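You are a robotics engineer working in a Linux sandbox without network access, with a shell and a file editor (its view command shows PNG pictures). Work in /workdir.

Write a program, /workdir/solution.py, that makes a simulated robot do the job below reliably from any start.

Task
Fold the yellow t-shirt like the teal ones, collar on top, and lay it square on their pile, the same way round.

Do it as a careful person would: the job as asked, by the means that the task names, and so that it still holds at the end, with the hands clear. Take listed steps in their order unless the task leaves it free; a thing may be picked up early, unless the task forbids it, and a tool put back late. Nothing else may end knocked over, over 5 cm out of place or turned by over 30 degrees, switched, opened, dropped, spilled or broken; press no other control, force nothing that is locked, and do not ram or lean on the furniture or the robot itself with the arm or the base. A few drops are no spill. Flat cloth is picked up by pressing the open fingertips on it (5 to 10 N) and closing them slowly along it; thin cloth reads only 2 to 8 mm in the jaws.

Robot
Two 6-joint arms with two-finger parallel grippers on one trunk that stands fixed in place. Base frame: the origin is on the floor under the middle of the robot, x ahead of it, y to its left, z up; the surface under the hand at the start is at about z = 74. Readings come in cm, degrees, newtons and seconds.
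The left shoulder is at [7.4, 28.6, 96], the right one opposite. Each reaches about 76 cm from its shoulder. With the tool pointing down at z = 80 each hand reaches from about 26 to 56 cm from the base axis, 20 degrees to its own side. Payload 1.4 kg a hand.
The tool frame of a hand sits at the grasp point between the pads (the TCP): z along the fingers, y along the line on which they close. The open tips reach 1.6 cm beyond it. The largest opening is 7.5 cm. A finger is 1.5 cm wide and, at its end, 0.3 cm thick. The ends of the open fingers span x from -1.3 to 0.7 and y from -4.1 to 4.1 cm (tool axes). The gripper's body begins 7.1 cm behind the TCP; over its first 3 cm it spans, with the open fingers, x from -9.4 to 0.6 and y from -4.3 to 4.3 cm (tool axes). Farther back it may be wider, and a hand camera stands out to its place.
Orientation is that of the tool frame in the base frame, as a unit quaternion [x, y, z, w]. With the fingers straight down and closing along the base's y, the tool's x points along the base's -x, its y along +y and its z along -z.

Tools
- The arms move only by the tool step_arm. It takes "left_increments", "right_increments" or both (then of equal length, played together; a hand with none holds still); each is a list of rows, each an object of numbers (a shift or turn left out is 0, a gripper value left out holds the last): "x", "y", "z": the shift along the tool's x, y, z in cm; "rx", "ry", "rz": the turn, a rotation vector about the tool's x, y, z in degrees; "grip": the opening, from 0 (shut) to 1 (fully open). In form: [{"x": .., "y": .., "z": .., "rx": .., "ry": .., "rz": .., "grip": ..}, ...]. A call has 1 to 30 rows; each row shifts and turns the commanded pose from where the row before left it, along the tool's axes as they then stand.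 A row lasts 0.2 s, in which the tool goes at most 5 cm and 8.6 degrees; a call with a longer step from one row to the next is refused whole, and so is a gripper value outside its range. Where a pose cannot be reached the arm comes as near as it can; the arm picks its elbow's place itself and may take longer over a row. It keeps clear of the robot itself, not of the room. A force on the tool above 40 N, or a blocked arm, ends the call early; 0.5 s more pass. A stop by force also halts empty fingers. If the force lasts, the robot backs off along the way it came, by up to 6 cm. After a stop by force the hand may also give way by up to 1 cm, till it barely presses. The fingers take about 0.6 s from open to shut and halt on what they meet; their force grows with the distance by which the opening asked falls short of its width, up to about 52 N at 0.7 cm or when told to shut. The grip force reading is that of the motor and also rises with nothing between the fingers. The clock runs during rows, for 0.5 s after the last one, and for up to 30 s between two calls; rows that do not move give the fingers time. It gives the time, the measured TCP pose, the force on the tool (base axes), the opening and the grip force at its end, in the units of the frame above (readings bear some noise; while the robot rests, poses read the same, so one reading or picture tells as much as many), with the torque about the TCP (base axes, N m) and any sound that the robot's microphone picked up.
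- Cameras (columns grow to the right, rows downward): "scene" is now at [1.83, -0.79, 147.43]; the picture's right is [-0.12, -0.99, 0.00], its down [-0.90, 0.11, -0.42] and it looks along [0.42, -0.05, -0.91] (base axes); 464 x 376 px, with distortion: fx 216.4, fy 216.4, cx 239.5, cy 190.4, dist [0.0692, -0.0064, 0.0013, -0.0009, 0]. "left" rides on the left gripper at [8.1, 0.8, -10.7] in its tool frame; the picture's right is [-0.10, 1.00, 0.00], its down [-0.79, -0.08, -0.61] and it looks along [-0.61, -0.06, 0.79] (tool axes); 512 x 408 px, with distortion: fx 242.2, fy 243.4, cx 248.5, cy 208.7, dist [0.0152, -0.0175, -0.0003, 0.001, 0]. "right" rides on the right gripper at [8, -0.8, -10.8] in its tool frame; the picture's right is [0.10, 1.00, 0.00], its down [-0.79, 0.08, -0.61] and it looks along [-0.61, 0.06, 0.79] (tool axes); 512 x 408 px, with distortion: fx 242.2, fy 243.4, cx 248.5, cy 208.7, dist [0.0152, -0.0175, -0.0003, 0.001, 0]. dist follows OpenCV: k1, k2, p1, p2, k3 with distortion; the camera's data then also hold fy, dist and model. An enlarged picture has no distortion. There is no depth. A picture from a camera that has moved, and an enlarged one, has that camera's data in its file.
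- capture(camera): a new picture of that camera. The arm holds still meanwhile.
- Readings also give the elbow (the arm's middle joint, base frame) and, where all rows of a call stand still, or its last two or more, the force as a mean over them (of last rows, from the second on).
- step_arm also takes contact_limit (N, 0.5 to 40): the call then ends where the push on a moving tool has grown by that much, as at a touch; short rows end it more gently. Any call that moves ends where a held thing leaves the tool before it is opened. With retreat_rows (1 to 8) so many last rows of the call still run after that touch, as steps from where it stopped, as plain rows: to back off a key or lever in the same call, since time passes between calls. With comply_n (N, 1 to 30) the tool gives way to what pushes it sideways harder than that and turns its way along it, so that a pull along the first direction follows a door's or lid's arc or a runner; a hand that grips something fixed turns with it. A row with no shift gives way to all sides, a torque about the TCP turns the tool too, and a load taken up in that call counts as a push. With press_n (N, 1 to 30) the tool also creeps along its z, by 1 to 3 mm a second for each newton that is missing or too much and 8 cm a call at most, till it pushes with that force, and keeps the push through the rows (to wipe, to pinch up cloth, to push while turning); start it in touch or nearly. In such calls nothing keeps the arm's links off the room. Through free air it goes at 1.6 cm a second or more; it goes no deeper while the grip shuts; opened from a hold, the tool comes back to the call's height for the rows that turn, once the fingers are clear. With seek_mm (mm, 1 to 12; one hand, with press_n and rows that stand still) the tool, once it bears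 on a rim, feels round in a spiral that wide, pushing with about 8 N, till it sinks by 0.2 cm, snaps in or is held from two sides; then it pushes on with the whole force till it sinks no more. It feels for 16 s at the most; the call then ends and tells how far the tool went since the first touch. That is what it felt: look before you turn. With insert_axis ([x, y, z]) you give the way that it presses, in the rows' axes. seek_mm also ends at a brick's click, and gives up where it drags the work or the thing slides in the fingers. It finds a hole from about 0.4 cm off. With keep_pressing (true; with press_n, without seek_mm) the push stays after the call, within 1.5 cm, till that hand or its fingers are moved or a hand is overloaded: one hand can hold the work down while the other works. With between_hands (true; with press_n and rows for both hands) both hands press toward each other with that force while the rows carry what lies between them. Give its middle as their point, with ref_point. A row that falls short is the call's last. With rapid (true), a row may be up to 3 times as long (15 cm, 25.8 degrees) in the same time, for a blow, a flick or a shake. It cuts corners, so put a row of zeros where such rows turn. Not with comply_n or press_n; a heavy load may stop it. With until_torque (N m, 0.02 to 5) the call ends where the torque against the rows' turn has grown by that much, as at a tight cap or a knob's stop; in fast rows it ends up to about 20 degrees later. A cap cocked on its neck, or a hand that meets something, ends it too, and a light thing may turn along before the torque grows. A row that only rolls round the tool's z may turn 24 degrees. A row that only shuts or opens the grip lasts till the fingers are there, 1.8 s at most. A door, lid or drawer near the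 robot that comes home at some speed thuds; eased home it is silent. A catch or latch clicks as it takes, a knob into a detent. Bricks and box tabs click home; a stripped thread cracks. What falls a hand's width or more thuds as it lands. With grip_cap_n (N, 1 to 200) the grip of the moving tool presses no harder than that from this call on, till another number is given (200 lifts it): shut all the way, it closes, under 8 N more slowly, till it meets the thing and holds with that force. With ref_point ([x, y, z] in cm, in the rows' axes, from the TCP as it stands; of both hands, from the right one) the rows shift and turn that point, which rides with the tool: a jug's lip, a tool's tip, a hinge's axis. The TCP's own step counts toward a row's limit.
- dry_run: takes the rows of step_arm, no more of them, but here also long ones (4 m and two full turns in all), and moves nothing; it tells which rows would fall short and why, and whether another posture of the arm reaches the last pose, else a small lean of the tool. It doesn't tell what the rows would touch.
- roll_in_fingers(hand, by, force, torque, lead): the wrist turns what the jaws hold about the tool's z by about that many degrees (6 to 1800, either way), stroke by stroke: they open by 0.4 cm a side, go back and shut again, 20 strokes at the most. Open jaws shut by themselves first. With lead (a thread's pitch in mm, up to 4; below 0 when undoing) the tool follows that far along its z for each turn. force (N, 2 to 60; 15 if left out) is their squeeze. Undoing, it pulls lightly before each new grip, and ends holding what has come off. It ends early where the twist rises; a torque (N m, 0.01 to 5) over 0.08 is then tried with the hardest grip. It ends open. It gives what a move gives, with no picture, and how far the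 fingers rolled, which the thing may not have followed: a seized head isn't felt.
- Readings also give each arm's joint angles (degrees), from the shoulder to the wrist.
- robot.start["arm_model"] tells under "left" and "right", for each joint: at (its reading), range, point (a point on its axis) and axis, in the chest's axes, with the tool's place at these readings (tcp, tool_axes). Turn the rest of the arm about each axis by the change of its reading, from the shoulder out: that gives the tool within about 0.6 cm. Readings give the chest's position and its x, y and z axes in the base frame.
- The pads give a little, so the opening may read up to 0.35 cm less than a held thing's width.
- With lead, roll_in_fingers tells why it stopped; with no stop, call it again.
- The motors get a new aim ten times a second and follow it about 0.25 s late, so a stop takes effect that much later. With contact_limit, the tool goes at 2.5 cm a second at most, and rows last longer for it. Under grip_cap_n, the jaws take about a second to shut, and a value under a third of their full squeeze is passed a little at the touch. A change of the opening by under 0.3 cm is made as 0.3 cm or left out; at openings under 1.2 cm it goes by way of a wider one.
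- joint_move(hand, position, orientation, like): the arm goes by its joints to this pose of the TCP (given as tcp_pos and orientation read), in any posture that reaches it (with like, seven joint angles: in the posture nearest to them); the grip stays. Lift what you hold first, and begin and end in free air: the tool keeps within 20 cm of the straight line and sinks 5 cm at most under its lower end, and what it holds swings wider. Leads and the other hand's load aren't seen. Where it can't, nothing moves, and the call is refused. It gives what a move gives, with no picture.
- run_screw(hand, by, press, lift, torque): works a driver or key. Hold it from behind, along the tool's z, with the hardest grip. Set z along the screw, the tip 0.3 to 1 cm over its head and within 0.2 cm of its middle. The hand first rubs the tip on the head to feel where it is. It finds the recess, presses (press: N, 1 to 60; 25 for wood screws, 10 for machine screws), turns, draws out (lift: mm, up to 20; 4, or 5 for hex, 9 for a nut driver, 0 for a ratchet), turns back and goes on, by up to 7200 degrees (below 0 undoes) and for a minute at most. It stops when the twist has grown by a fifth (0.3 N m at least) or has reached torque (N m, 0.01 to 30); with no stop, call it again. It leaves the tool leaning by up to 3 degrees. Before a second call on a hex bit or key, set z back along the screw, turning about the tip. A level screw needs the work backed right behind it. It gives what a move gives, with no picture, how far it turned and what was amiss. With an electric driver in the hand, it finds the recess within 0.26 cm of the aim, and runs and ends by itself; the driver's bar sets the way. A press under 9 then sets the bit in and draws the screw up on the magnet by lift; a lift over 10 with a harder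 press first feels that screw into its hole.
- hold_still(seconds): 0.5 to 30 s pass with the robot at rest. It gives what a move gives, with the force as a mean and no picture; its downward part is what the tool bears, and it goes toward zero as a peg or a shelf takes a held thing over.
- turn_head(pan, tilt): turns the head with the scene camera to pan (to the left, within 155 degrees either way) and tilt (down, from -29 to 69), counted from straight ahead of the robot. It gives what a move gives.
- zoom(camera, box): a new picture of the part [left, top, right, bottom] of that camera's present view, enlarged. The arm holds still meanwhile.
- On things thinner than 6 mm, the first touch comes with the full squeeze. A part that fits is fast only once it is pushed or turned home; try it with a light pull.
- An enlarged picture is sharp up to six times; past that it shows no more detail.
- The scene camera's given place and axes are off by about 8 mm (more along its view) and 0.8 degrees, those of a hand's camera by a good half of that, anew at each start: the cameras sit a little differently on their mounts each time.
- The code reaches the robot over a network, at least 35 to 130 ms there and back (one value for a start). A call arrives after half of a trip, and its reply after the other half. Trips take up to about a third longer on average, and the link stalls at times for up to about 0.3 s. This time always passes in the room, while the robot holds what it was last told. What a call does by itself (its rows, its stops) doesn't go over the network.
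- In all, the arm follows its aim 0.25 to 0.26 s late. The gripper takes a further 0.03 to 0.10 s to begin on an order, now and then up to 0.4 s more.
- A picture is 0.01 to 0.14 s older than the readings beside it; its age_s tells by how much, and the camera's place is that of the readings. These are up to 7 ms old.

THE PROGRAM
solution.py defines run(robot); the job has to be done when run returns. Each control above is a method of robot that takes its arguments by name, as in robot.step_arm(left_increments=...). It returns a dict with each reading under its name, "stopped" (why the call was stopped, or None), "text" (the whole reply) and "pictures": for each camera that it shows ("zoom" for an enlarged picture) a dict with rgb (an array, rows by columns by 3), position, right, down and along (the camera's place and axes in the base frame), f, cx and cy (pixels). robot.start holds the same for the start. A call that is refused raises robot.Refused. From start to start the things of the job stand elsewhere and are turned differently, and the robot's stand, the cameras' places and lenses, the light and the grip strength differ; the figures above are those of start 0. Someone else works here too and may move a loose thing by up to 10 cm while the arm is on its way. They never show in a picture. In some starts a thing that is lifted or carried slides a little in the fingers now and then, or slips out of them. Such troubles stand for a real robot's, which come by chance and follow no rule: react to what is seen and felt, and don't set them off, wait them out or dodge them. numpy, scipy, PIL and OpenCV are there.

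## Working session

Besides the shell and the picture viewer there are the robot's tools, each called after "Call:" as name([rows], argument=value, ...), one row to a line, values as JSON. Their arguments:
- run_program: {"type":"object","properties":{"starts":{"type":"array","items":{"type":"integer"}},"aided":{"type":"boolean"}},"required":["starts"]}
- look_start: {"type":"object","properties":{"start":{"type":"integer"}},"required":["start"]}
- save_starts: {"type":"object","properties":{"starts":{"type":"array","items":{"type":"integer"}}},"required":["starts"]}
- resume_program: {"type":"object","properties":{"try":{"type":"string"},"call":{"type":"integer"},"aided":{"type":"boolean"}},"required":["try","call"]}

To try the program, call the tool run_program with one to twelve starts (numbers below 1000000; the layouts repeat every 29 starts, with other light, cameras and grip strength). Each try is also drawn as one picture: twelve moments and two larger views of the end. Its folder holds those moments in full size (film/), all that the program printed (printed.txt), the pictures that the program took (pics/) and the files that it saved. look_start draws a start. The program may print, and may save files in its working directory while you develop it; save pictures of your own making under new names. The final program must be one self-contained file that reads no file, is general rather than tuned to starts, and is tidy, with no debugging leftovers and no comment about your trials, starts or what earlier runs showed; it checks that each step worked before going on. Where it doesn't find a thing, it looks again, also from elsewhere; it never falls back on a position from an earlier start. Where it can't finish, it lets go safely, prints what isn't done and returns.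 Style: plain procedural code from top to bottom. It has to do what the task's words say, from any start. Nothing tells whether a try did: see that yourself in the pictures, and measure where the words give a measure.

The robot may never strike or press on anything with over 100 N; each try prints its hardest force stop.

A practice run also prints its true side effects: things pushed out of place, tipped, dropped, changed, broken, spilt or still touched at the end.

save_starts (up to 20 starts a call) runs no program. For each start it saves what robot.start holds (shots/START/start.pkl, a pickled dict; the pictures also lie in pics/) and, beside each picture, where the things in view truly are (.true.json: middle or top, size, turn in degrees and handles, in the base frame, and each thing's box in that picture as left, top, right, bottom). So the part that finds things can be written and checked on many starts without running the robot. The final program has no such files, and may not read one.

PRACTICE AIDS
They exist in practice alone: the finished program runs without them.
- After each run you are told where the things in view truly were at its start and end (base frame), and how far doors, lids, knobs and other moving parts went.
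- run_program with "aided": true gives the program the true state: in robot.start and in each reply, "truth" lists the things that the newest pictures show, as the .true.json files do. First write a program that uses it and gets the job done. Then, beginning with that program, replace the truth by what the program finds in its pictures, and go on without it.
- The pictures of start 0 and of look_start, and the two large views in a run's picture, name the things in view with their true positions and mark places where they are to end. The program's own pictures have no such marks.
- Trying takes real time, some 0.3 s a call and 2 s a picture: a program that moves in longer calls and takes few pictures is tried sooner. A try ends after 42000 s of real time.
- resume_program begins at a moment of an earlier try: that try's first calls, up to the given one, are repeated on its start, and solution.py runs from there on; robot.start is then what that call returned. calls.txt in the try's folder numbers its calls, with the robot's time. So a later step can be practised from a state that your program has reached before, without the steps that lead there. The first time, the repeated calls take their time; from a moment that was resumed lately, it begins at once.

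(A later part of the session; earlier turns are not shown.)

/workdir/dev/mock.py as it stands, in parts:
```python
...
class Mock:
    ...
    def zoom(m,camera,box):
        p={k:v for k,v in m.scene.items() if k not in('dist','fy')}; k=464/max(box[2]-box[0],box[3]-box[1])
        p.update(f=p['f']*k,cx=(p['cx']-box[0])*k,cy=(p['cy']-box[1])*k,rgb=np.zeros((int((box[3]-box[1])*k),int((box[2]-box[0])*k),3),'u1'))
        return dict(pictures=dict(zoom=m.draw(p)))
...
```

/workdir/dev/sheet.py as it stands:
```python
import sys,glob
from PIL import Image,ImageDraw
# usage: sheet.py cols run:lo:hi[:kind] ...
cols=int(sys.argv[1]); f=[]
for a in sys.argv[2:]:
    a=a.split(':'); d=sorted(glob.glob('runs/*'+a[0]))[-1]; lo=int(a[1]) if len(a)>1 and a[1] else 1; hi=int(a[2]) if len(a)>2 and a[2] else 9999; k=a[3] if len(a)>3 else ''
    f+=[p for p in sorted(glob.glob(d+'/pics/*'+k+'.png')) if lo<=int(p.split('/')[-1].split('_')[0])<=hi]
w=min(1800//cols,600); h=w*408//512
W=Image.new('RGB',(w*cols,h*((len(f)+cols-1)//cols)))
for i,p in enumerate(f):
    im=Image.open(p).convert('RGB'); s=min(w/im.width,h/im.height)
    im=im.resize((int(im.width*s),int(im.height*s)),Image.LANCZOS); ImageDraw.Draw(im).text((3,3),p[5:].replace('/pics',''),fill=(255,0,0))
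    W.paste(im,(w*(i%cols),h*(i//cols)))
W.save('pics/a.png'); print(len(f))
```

View /workdir/pics/a.png

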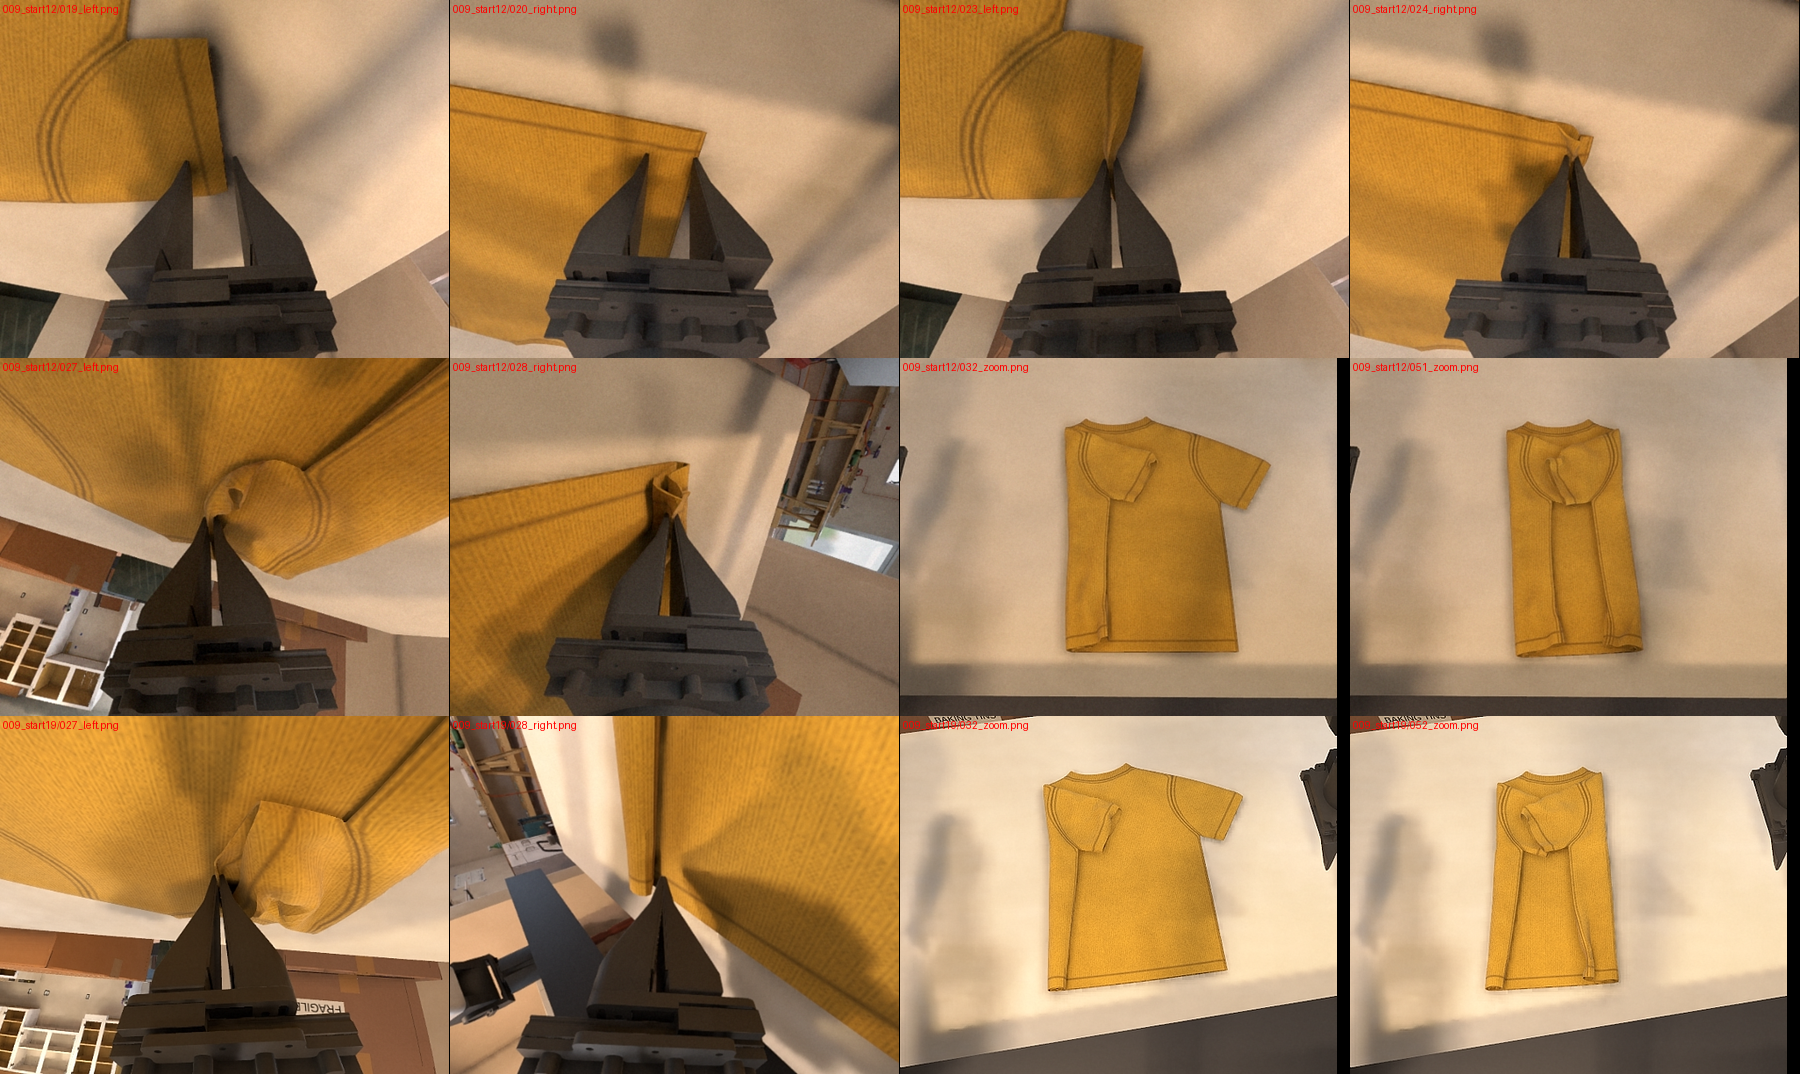

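```bash
cd /workdir && python3 - <<'E'
from PIL import Image
d='runs/023_start26/pics/'
L=[(d+'071_zoom.png',(170,230,370,350)),(d+'090_zoom.png',None),(d+'107_zoom.png',None),(d+'076_left.png',None),(d+'065_left.png',(140,90,400,285)),(d+'042_right.png',(120,90,380,285)),(d+'062_left.png',(140,90,400,285)),('runs/009_start12/pics/028_right.png',(120,90,380,285)),('runs/009_start19/pics/047_left.png',(120,90,380,285))]
W=Image.new('RGB',(1800,1350))
for i,(p,b) in enumerate(L):
    im=Image.open(p).convert('RGB'); 
    if b: im=im.crop(b)
    s=min(600/im.width,450/im.height); W.paste(im.resize((int(im.width*s),int(im.height*s)),Image.LANCZOS).point(lambda v:int(255*(v/255)**.8)),(600*(i%3),450*(i//3)))
W.save('pics/a.png')
E
```

```text
(no output)
```

View /workdir/pics/a.png

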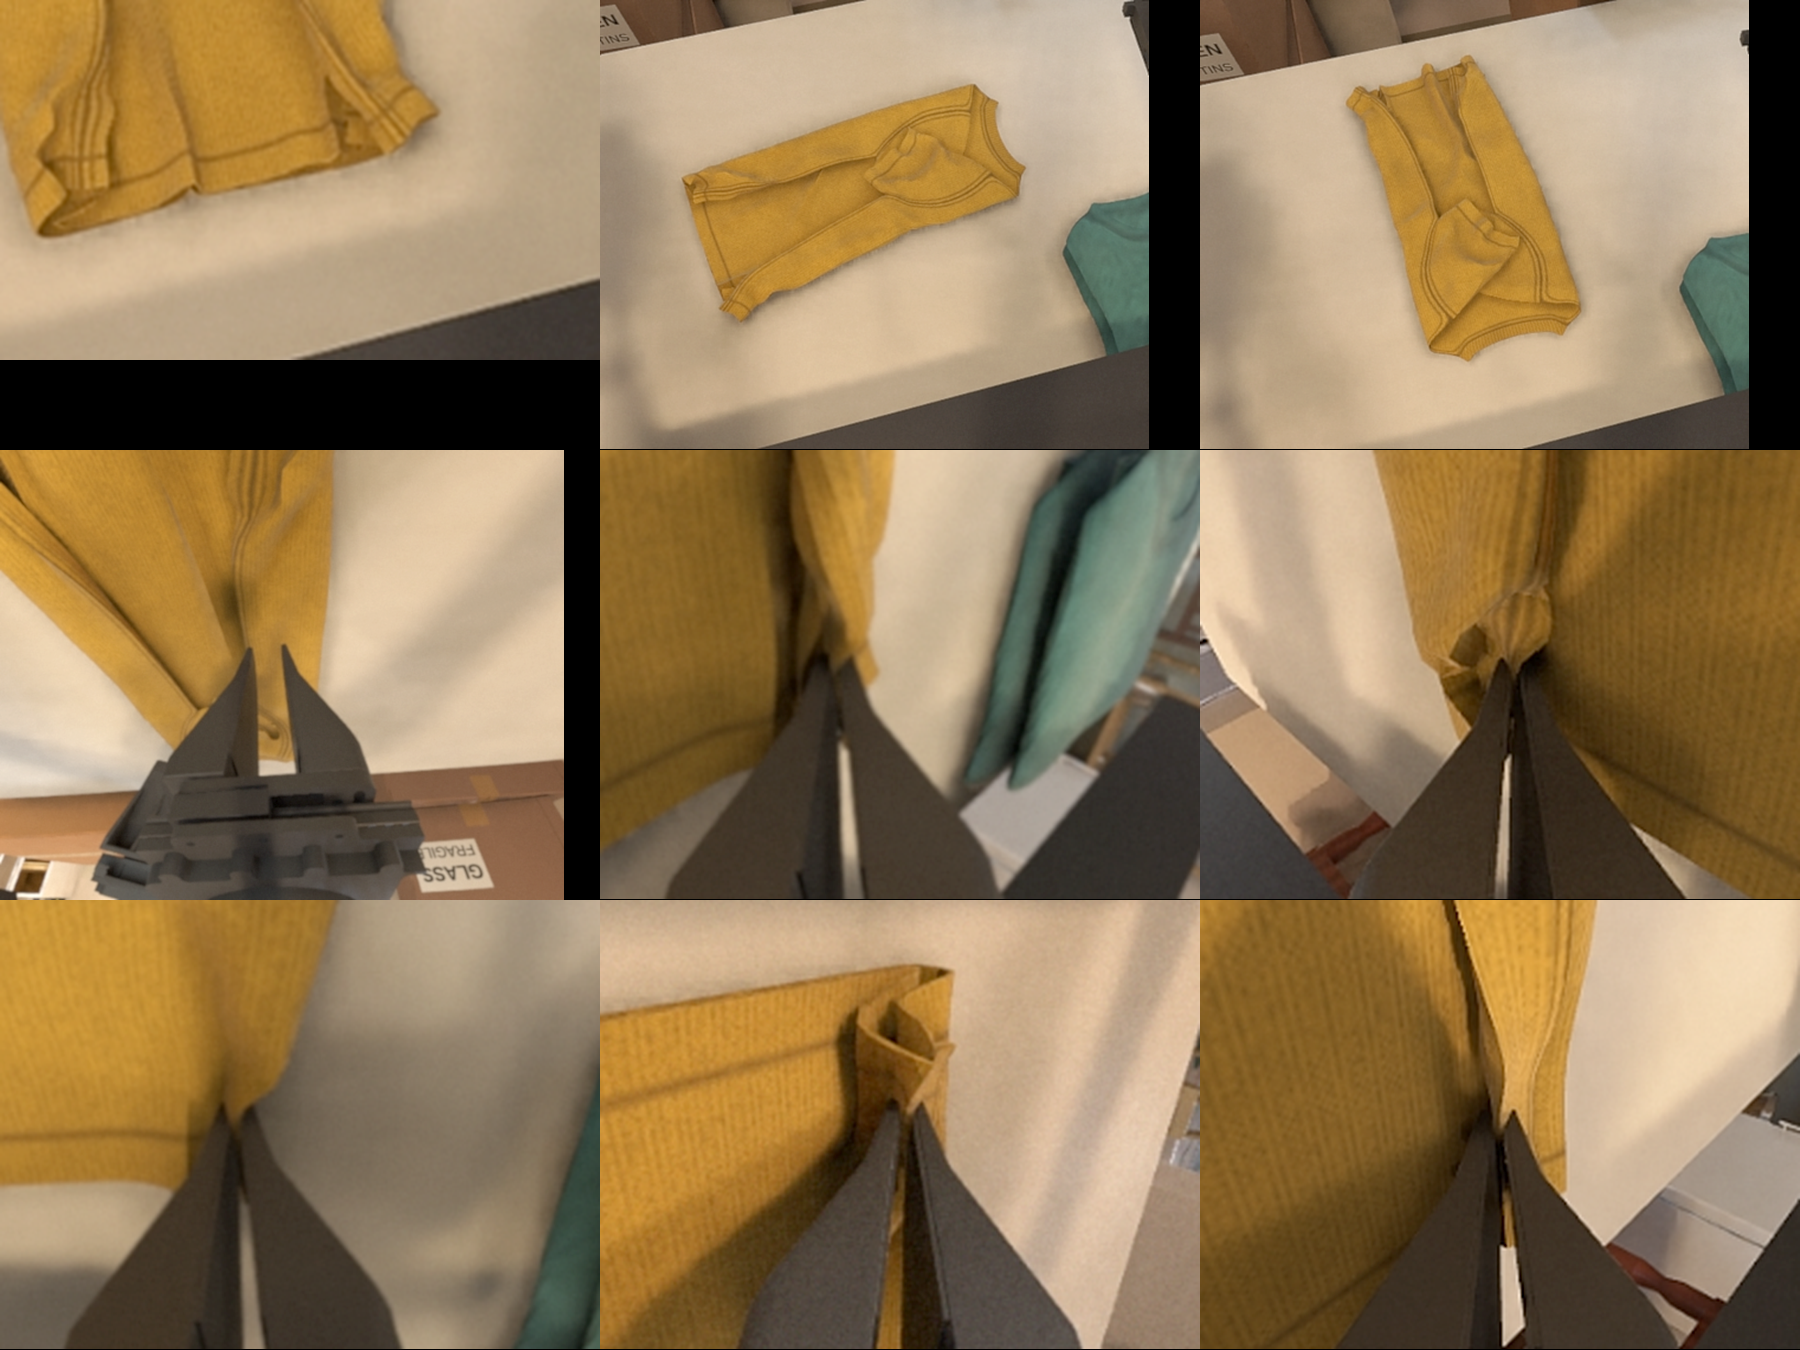

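```bash
cd /workdir && for r in 005_start0 006_start12 007_start16 008_start19 010_start12 011_start12 012_start12 013_start12 014_start12 015_start12 016_start12 017_start12 018_start12 019_start12 020_start12; do echo "== $r: $(grep '^def ' runs/$r/solution.py | tail -6 | sed 's/def //;s/(.*//' | tr '\n' ' ')"; done; python3 - <<'E'
from PIL import Image,ImageDraw
import glob
R='006_start12 007_start16 008_start19 009_start12 010_start12 011_start12 012_start12 013_start12 014_start12 015_start12 016_start12 017_start12 018_start12 019_start12 020_start12'.split()
W=Image.new('RGB',(1800,3*300))
for i,r in enumerate(R):
    f=sorted(glob.glob(f'/workdir/runs/{r}/pics/*zoom.png'))
    if not f: continue
    im=Image.open(f[-1]).convert('RGB'); s=min(360/im.width,300/im.height); im=im.resize((int(im.width*s),int(im.height*s)),Image.LANCZOS); ImageDraw.Draw(im).text((3,3),f[-1][14:],fill=(255,0,0)); W.paste(im,(360*(i%5),300*(i//5)))
W.save('/workdir/pics/a.png')
E
```

```text
== 005_start0: shift grip zoom cap truth run 
== 006_start12: pinch slerp arc plan sidefold run 
== 007_start16: FF away slide sidefold half run 
== 008_start19: dry pinch slerp arc ok run 
== 010_start12: rim_pixels locate_hand on_readings pinch fold_in_half run 
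== 011_start12: locate_hand on_readings pinch probe carry run 
== 012_start12: rim_pixels locate_hand on_readings pinch carry run 
== 013_start12: locate_hand on_readings pinch finalview carry run 
== 014_start12: on_readings pinch finalview drag run carry 
== 015_start12: on_readings pinch finalview drag run carry 
== 016_start12: finalview drag run spin fold_in_half carry 
== 017_start12: drag run slide spin fold_in_half carry 
== 018_start12: drag run slide spin fold_in_half carry 
== 019_start12: drag run slide spin fold_in_half carry 
== 020_start12: pinch finalview drag run fold_in_half carry 
```

View /workdir/pics/a.png

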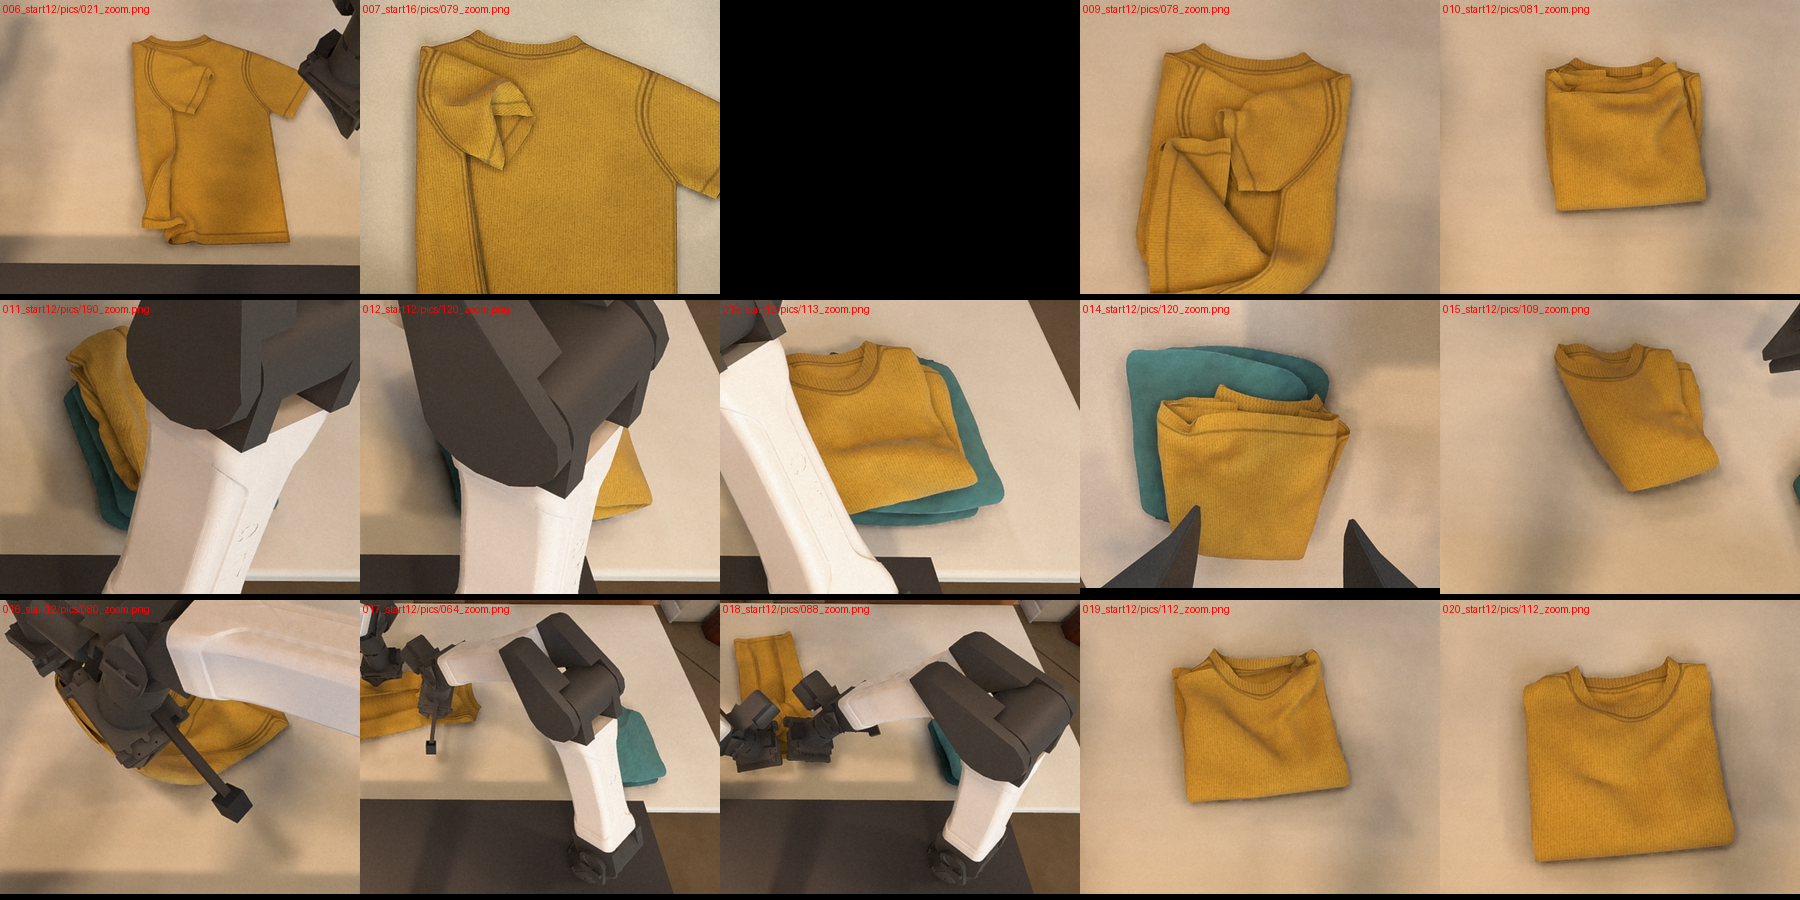

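```bash
cd /workdir && awk '/== fold_in_half at 96/,0' runs/023_start26/log.txt | cut -c1-200 | grep -v park; python3 dev/sheet.py 4 023_start26:131:131 023_start26:152:178
```

```text
== fold_in_half at 96.2
   half [31.7 -1.3 74. ] 5.6 length 38.3 width 16.9
   truth {'centre': [48.6, 0.8, 74.7], 'top_z': 76.8, 'own_corners': [[67.2, 10.5, 75.8], [67.7, -1.5, 75.4], [39.7, 4.2, 75.7], [41.2, -3.1, 75.3]], 'neck': [31.1, -0.9, 74.2]}
   truth {'centre': [26.3, -28.8, 77.0], 'size': [18.0, 19.9, 2.0], 'yaw': -87.0}
   truth {'centre': [25.7, -28.3, 75.0], 'size': [18.0, 19.9, 2.0], 'yaw': -90.0}
 1488 100.1 press_on r [32.46 -6.86 78.94] err [-0.01  0.03  0.24] 0.3deg F [-1.0, -0.1, 0.0] gap 4.43 0.0 
 1488 100.1 press_on l [32.08  4.94 78.66] err [-0.03 -0.01 -0.04] 0.5deg F [-1.2, 1.1, 0.4] gap 4.46 0.0 
   locate right [ 1.17 -1.07 -0.18 -3.53  2.82 -3.75] share 0.97 68 [ 0.01 -0.37  0.04]
   locate left [1.26 0.27 0.04 2.1  1.29 0.58] share 0.99 167 [-0.17  0.29 -0.11]
 1502 101.8 press_on r [32.45 -6.09 75.01] err [-0.03  0.01  0.15] 0.2deg F [-0.2, -0.2, 0.9] gap 4.43 0.1 
 1502 101.8 press_on l [32.17  5.23 74.81] err [ 0.    0.07 -0.04] 0.4deg F [-0.1, -0.4, 0.3] gap 4.46 0.0 
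 1524 103.0 press_on r [32.38 -6.06 74.76] err [-0.1   0.03 -0.09] 0.1deg F [-0.3, -4.6, 7.9] gap 4.43 0.0 
 1524 103.0 press_on l [32.13  5.19 74.72] err [-0.04  0.03 -0.14] 0.3deg F [-1.8, 2.7, 9.0] gap 4.46 0.6 
 1577 104.6 pinch r [34.6  -5.84 74.87] err [-0.12 -0.19  0.62] 0.2deg F [-2.9, -3.0, 6.2] gap 0.4 16.3 
 1577 104.6 pinch l [34.25  5.33 74.76] err [-0.21  0.22  0.6 ] 0.4deg F [-1.8, 2.2, 7.2] gap 0.36 18.6 
 1657 107.1 fold_in_half l [19.87  4.1  89.82] err [ 0.02 -0.13  0.32] 0.6deg F [0.7, -0.8, -0.3] gap 0.36 18.0 
 1657 107.1 fold_in_half r [21.29 -7.18 89.65] err [0.09 0.26 0.15] 0.6deg F [0.4, 0.4, -1.0] gap 0.4 15.5 
   hem 16.9
   truth {'centre': [29.3, -0.2, 79.2], 'top_z': 90.8, 'own_corners': [[45.9, 10.2, 76.0], [46.7, -4.1, 75.4], [22.2, 3.4, 84.1], [24.0, -4.2, 83.5]], 'neck': [20.0, -2.1, 90.1]}
   truth {'centre': [26.3, -28.8, 77.0], 'size': [18.0, 19.9, 2.0], 'yaw': -87.0}
   truth {'centre': [25.7, -28.3, 75.0], 'size': [18.0, 19.9, 2.0], 'yaw': -90.0}
 1719 110.0 fold_in_half l [44.75  6.77 76.46] err [0.18 0.13 0.16] 0.5deg F [-3.8, 1.4, 0.4] gap 0.36 18.0 
 1719 110.0 fold_in_half r [46.06 -5.28 76.51] err [ 0.13 -0.24  0.21] 0.2deg F [-3.7, -1.6, 0.0] gap 0.36 15.2 
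 1759 112.2 stroke_off l [47.16  7.18 83.18] err [ 0.1   0.3  -0.12] 0.2deg F [-2.9, 0.7, -0.7] gap 2.45 0.0 
 1759 112.2 stroke_off r [48.41 -5.01 83.22] err [ 0.   -0.21 -0.08] 0.3deg F [0.9, 1.1, 0.2] gap 2.48 0.1 
== fold_in_half at 115.5
   half [31.5 -0.1 74. ] 5.2 length 18.3 width 18.2
   truth {'centre': [38.9, 0.9, 75.3], 'top_z': 78.0, 'own_corners': [[47.3, 10.5, 75.6], [48.3, -3.9, 75.5], [40.4, 5.1, 75.5], [41.4, 0.3, 75.1]], 'neck': [46.4, -0.3, 74.9]}
   truth {'centre': [26.3, -28.8, 77.0], 'size': [18.0, 19.9, 2.0], 'yaw': -87.0}
   truth {'centre': [25.7, -28.3, 75.0], 'size': [18.0, 19.9, 2.0], 'yaw': -90.0}
== line_up at 115.5
   pile [ 27.5 -29.4  74. ] 1.7 seen 0.74 excess 0.4
   packet [40.2  0.2 74. ] 4.3 seen 1.00 excess 0.5
   truth {'centre': [38.9, 0.9, 75.3], 'top_z': 78.0, 'own_corners': [[47.3, 10.5, 75.6], [48.3, -3.9, 75.5], [40.4, 5.1, 75.5], [41.4, 0.3, 75.1]], 'neck': [46.4, -0.3, 74.9]}
   truth {'centre': [26.3, -28.8, 77.0], 'size': [18.0, 19.9, 2.0], 'yaw': -87.0}
   truth {'centre': [25.7, -28.3, 75.0], 'size': [18.0, 19.9, 2.0], 'yaw': -90.0}
 1802 122.1 press_on r [38.52  1.13 79.58] err [-0.04 -0.06  0.18] 0.6deg F [-2.7, -1.8, 0.4] gap 7.45 0.1 
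   locate right [ 1.74 -0.7  -0.8  -1.76  0.54 -4.21] share 1.00 180 [-0.   -0.49  0.04]
 1827 123.7 press_on r [37.9   0.81 75.6 ] err [-0.1  -0.02  0.2 ] 0.2deg F [-0.1, 0.2, 2.1] gap 7.45 0.1 
 1867 124.8 press_on r [37.86  0.69 75.15] err [-0.14 -0.14 -0.25] 0.1deg F [-0.9, -0.2, 3.1] gap 7.45 0.0 
 1970 128.2 slide r [23.92 -4.12 75.15] err [ 0.05 -0.14 -0.01] 0.8deg F [1.7, 1.0, 3.0] gap 7.45 0.1 
 1998 129.2 slide r [23.87 -4.22 80.08] err [ 0.02 -0.21  0.15] 0.7deg F [0.4, 1.2, -0.6] gap 7.45 0.0 
== line_up at 129.2
   pile [ 27.5 -29.4  74. ] 1.8 seen 0.74 excess 0.4
   packet [26.5 -4.2 74. ] 3.9 seen 0.72 excess 0.4
   truth {'centre': [25.4, -4.1, 75.2], 'top_z': 77.8, 'own_corners': [[34.3, 5.4, 75.6], [34.8, -9.0, 75.5], [26.8, 0.1, 75.4], [27.9, -4.7, 75.1]], 'neck': [33.0, -5.5, 74.7]}
   truth {'centre': [26.3, -28.8, 77.0], 'size': [18.0, 19.9, 2.0], 'yaw': -87.0}
   truth {'centre': [25.7, -28.3, 75.0], 'size': [18.0, 19.9, 2.0], 'yaw': -90.0}
== lay_on_pile at 132.6
 2025 136.1 press_on r [ 24.6  -11.19  78.87] err [-0.06  0.08  0.17] 0.4deg F [-0.9, -1.1, 0.8] gap 4.57 0.0 
   locate right [ 2.16 -0.64 -0.43 -4.45 -0.06 -3.35] share 0.95 100 [ 0.01 -0.43  0.04]
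 2045 137.7 press_on r [ 24.18 -11.27  74.83] err [-0.06  0.07  0.08] 0.2deg F [-0.9, -0.4, 0.5] gap 4.57 0.1 
 2059 138.8 press_on r [ 24.03 -11.2   74.53] err [-0.21  0.14 -0.22] 0.4deg F [1.5, -1.5, 6.7] gap 4.57 0.1 
 2093 140.6 pinch r [23.22 -9.02 74.86] err [-0.66 -0.11  0.83] 2.4deg F [-0.9, -2.4, 7.5] gap 0.65 42.0 
 2173 143.4 lay_on_pile r [ 23.82 -24.82  82.46] err [ 0.06 -0.03 -0.04] 0.3deg F [-1.7, 0.4, 0.2] gap 0.61 41.7 
   truth {'centre': [24.1, -19.6, 78.4], 'top_z': 84.9, 'own_corners': [[31.6, -9.8, 75.6], [33.7, -23.0, 79.6], [25.1, -16.2, 75.7], [26.5, -19.2, 78.1]], 'neck': [32.6, -19.7, 78.6]}
   truth {'centre': [26.3, -28.8, 77.0], 'size': [18.0, 19.9, 2.0], 'yaw': -87.0}
   truth {'centre': [25.7, -28.3, 75.0], 'size': [18.0, 19.9, 2.0], 'yaw': -90.0}
 2236 145.1 lay_on_pile r [ 24.07 -33.2   82.52] err [ 0.04 -0.05  0.02] 0.4deg F [-1.1, 1.4, 1.2] gap 0.61 41.4 
   held [-2.   2.1] 9.0 seen 0.41 excess 0.6 -1.4617956399913263 -5.3618841122123495
   truth {'centre': [24.5, -26.8, 80.0], 'top_z': 85.0, 'own_corners': [[32.4, -16.5, 75.3], [34.0, -31.1, 79.6], [25.8, -22.8, 79.8], [26.8, -26.7, 80.0]], 'neck': [32.8, -27.7, 79.1]}
   truth {'centre': [26.5, -30.1, 77.0], 'size': [18.0, 19.9, 2.0], 'yaw': -87.0}
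   truth {'centre': [25.7, -28.6, 75.0], 'size': [18.0, 19.9, 2.0], 'yaw': -89.0}
 2302 146.8 lay_on_pile r [ 24.01 -35.62  80.32] err [-0.1   0.04  0.12] 0.5deg F [-1.7, 1.7, 0.4] gap 0.61 41.2 
   truth {'centre': [24.7, -28.7, 79.4], 'top_z': 82.8, 'own_corners': [[32.9, -18.0, 77.5], [34.2, -33.1, 79.4], [26.0, -24.9, 79.7], [26.9, -28.8, 79.2]], 'neck': [33.0, -29.8, 78.7]}
   truth {'centre': [26.5, -30.1, 77.0], 'size': [18.0, 19.9, 2.0], 'yaw': -87.0}
   truth {'centre': [25.7, -28.6, 75.0], 'size': [18.0, 19.9, 2.0], 'yaw': -89.0}
 2386 149.3 lay_on_pile r [ 24.25 -39.69  88.29] err [ 0.02 -0.04  0.09] 0.5deg F [0.7, -1.3, -0.1] gap 3.02 0.1 
 2434 150.9 lay_on_pile r [ 23.55 -29.57  97.01] err [ 0.04 -0.06  0.01] 0.3deg F [0.1, -0.4, -1.2] gap 7.45 0.1 
   laid [-1.8  0.4] 5.8 seen 0.55 excess 1.3
   truth {'centre': [24.6, -28.8, 79.3], 'top_z': 82.5, 'own_corners': [[32.9, -18.0, 77.5], [34.2, -33.3, 79.3], [26.0, -24.9, 79.7], [26.9, -28.8, 79.1]], 'neck': [33.0, -29.8, 78.7]}
   truth {'centre': [26.5, -30.1, 77.0], 'size': [18.0, 19.9, 2.0], 'yaw': -87.0}
   truth {'centre': [25.7, -28.6, 75.0], 'size': [18.0, 19.9, 2.0], 'yaw': -89.0}
16
```

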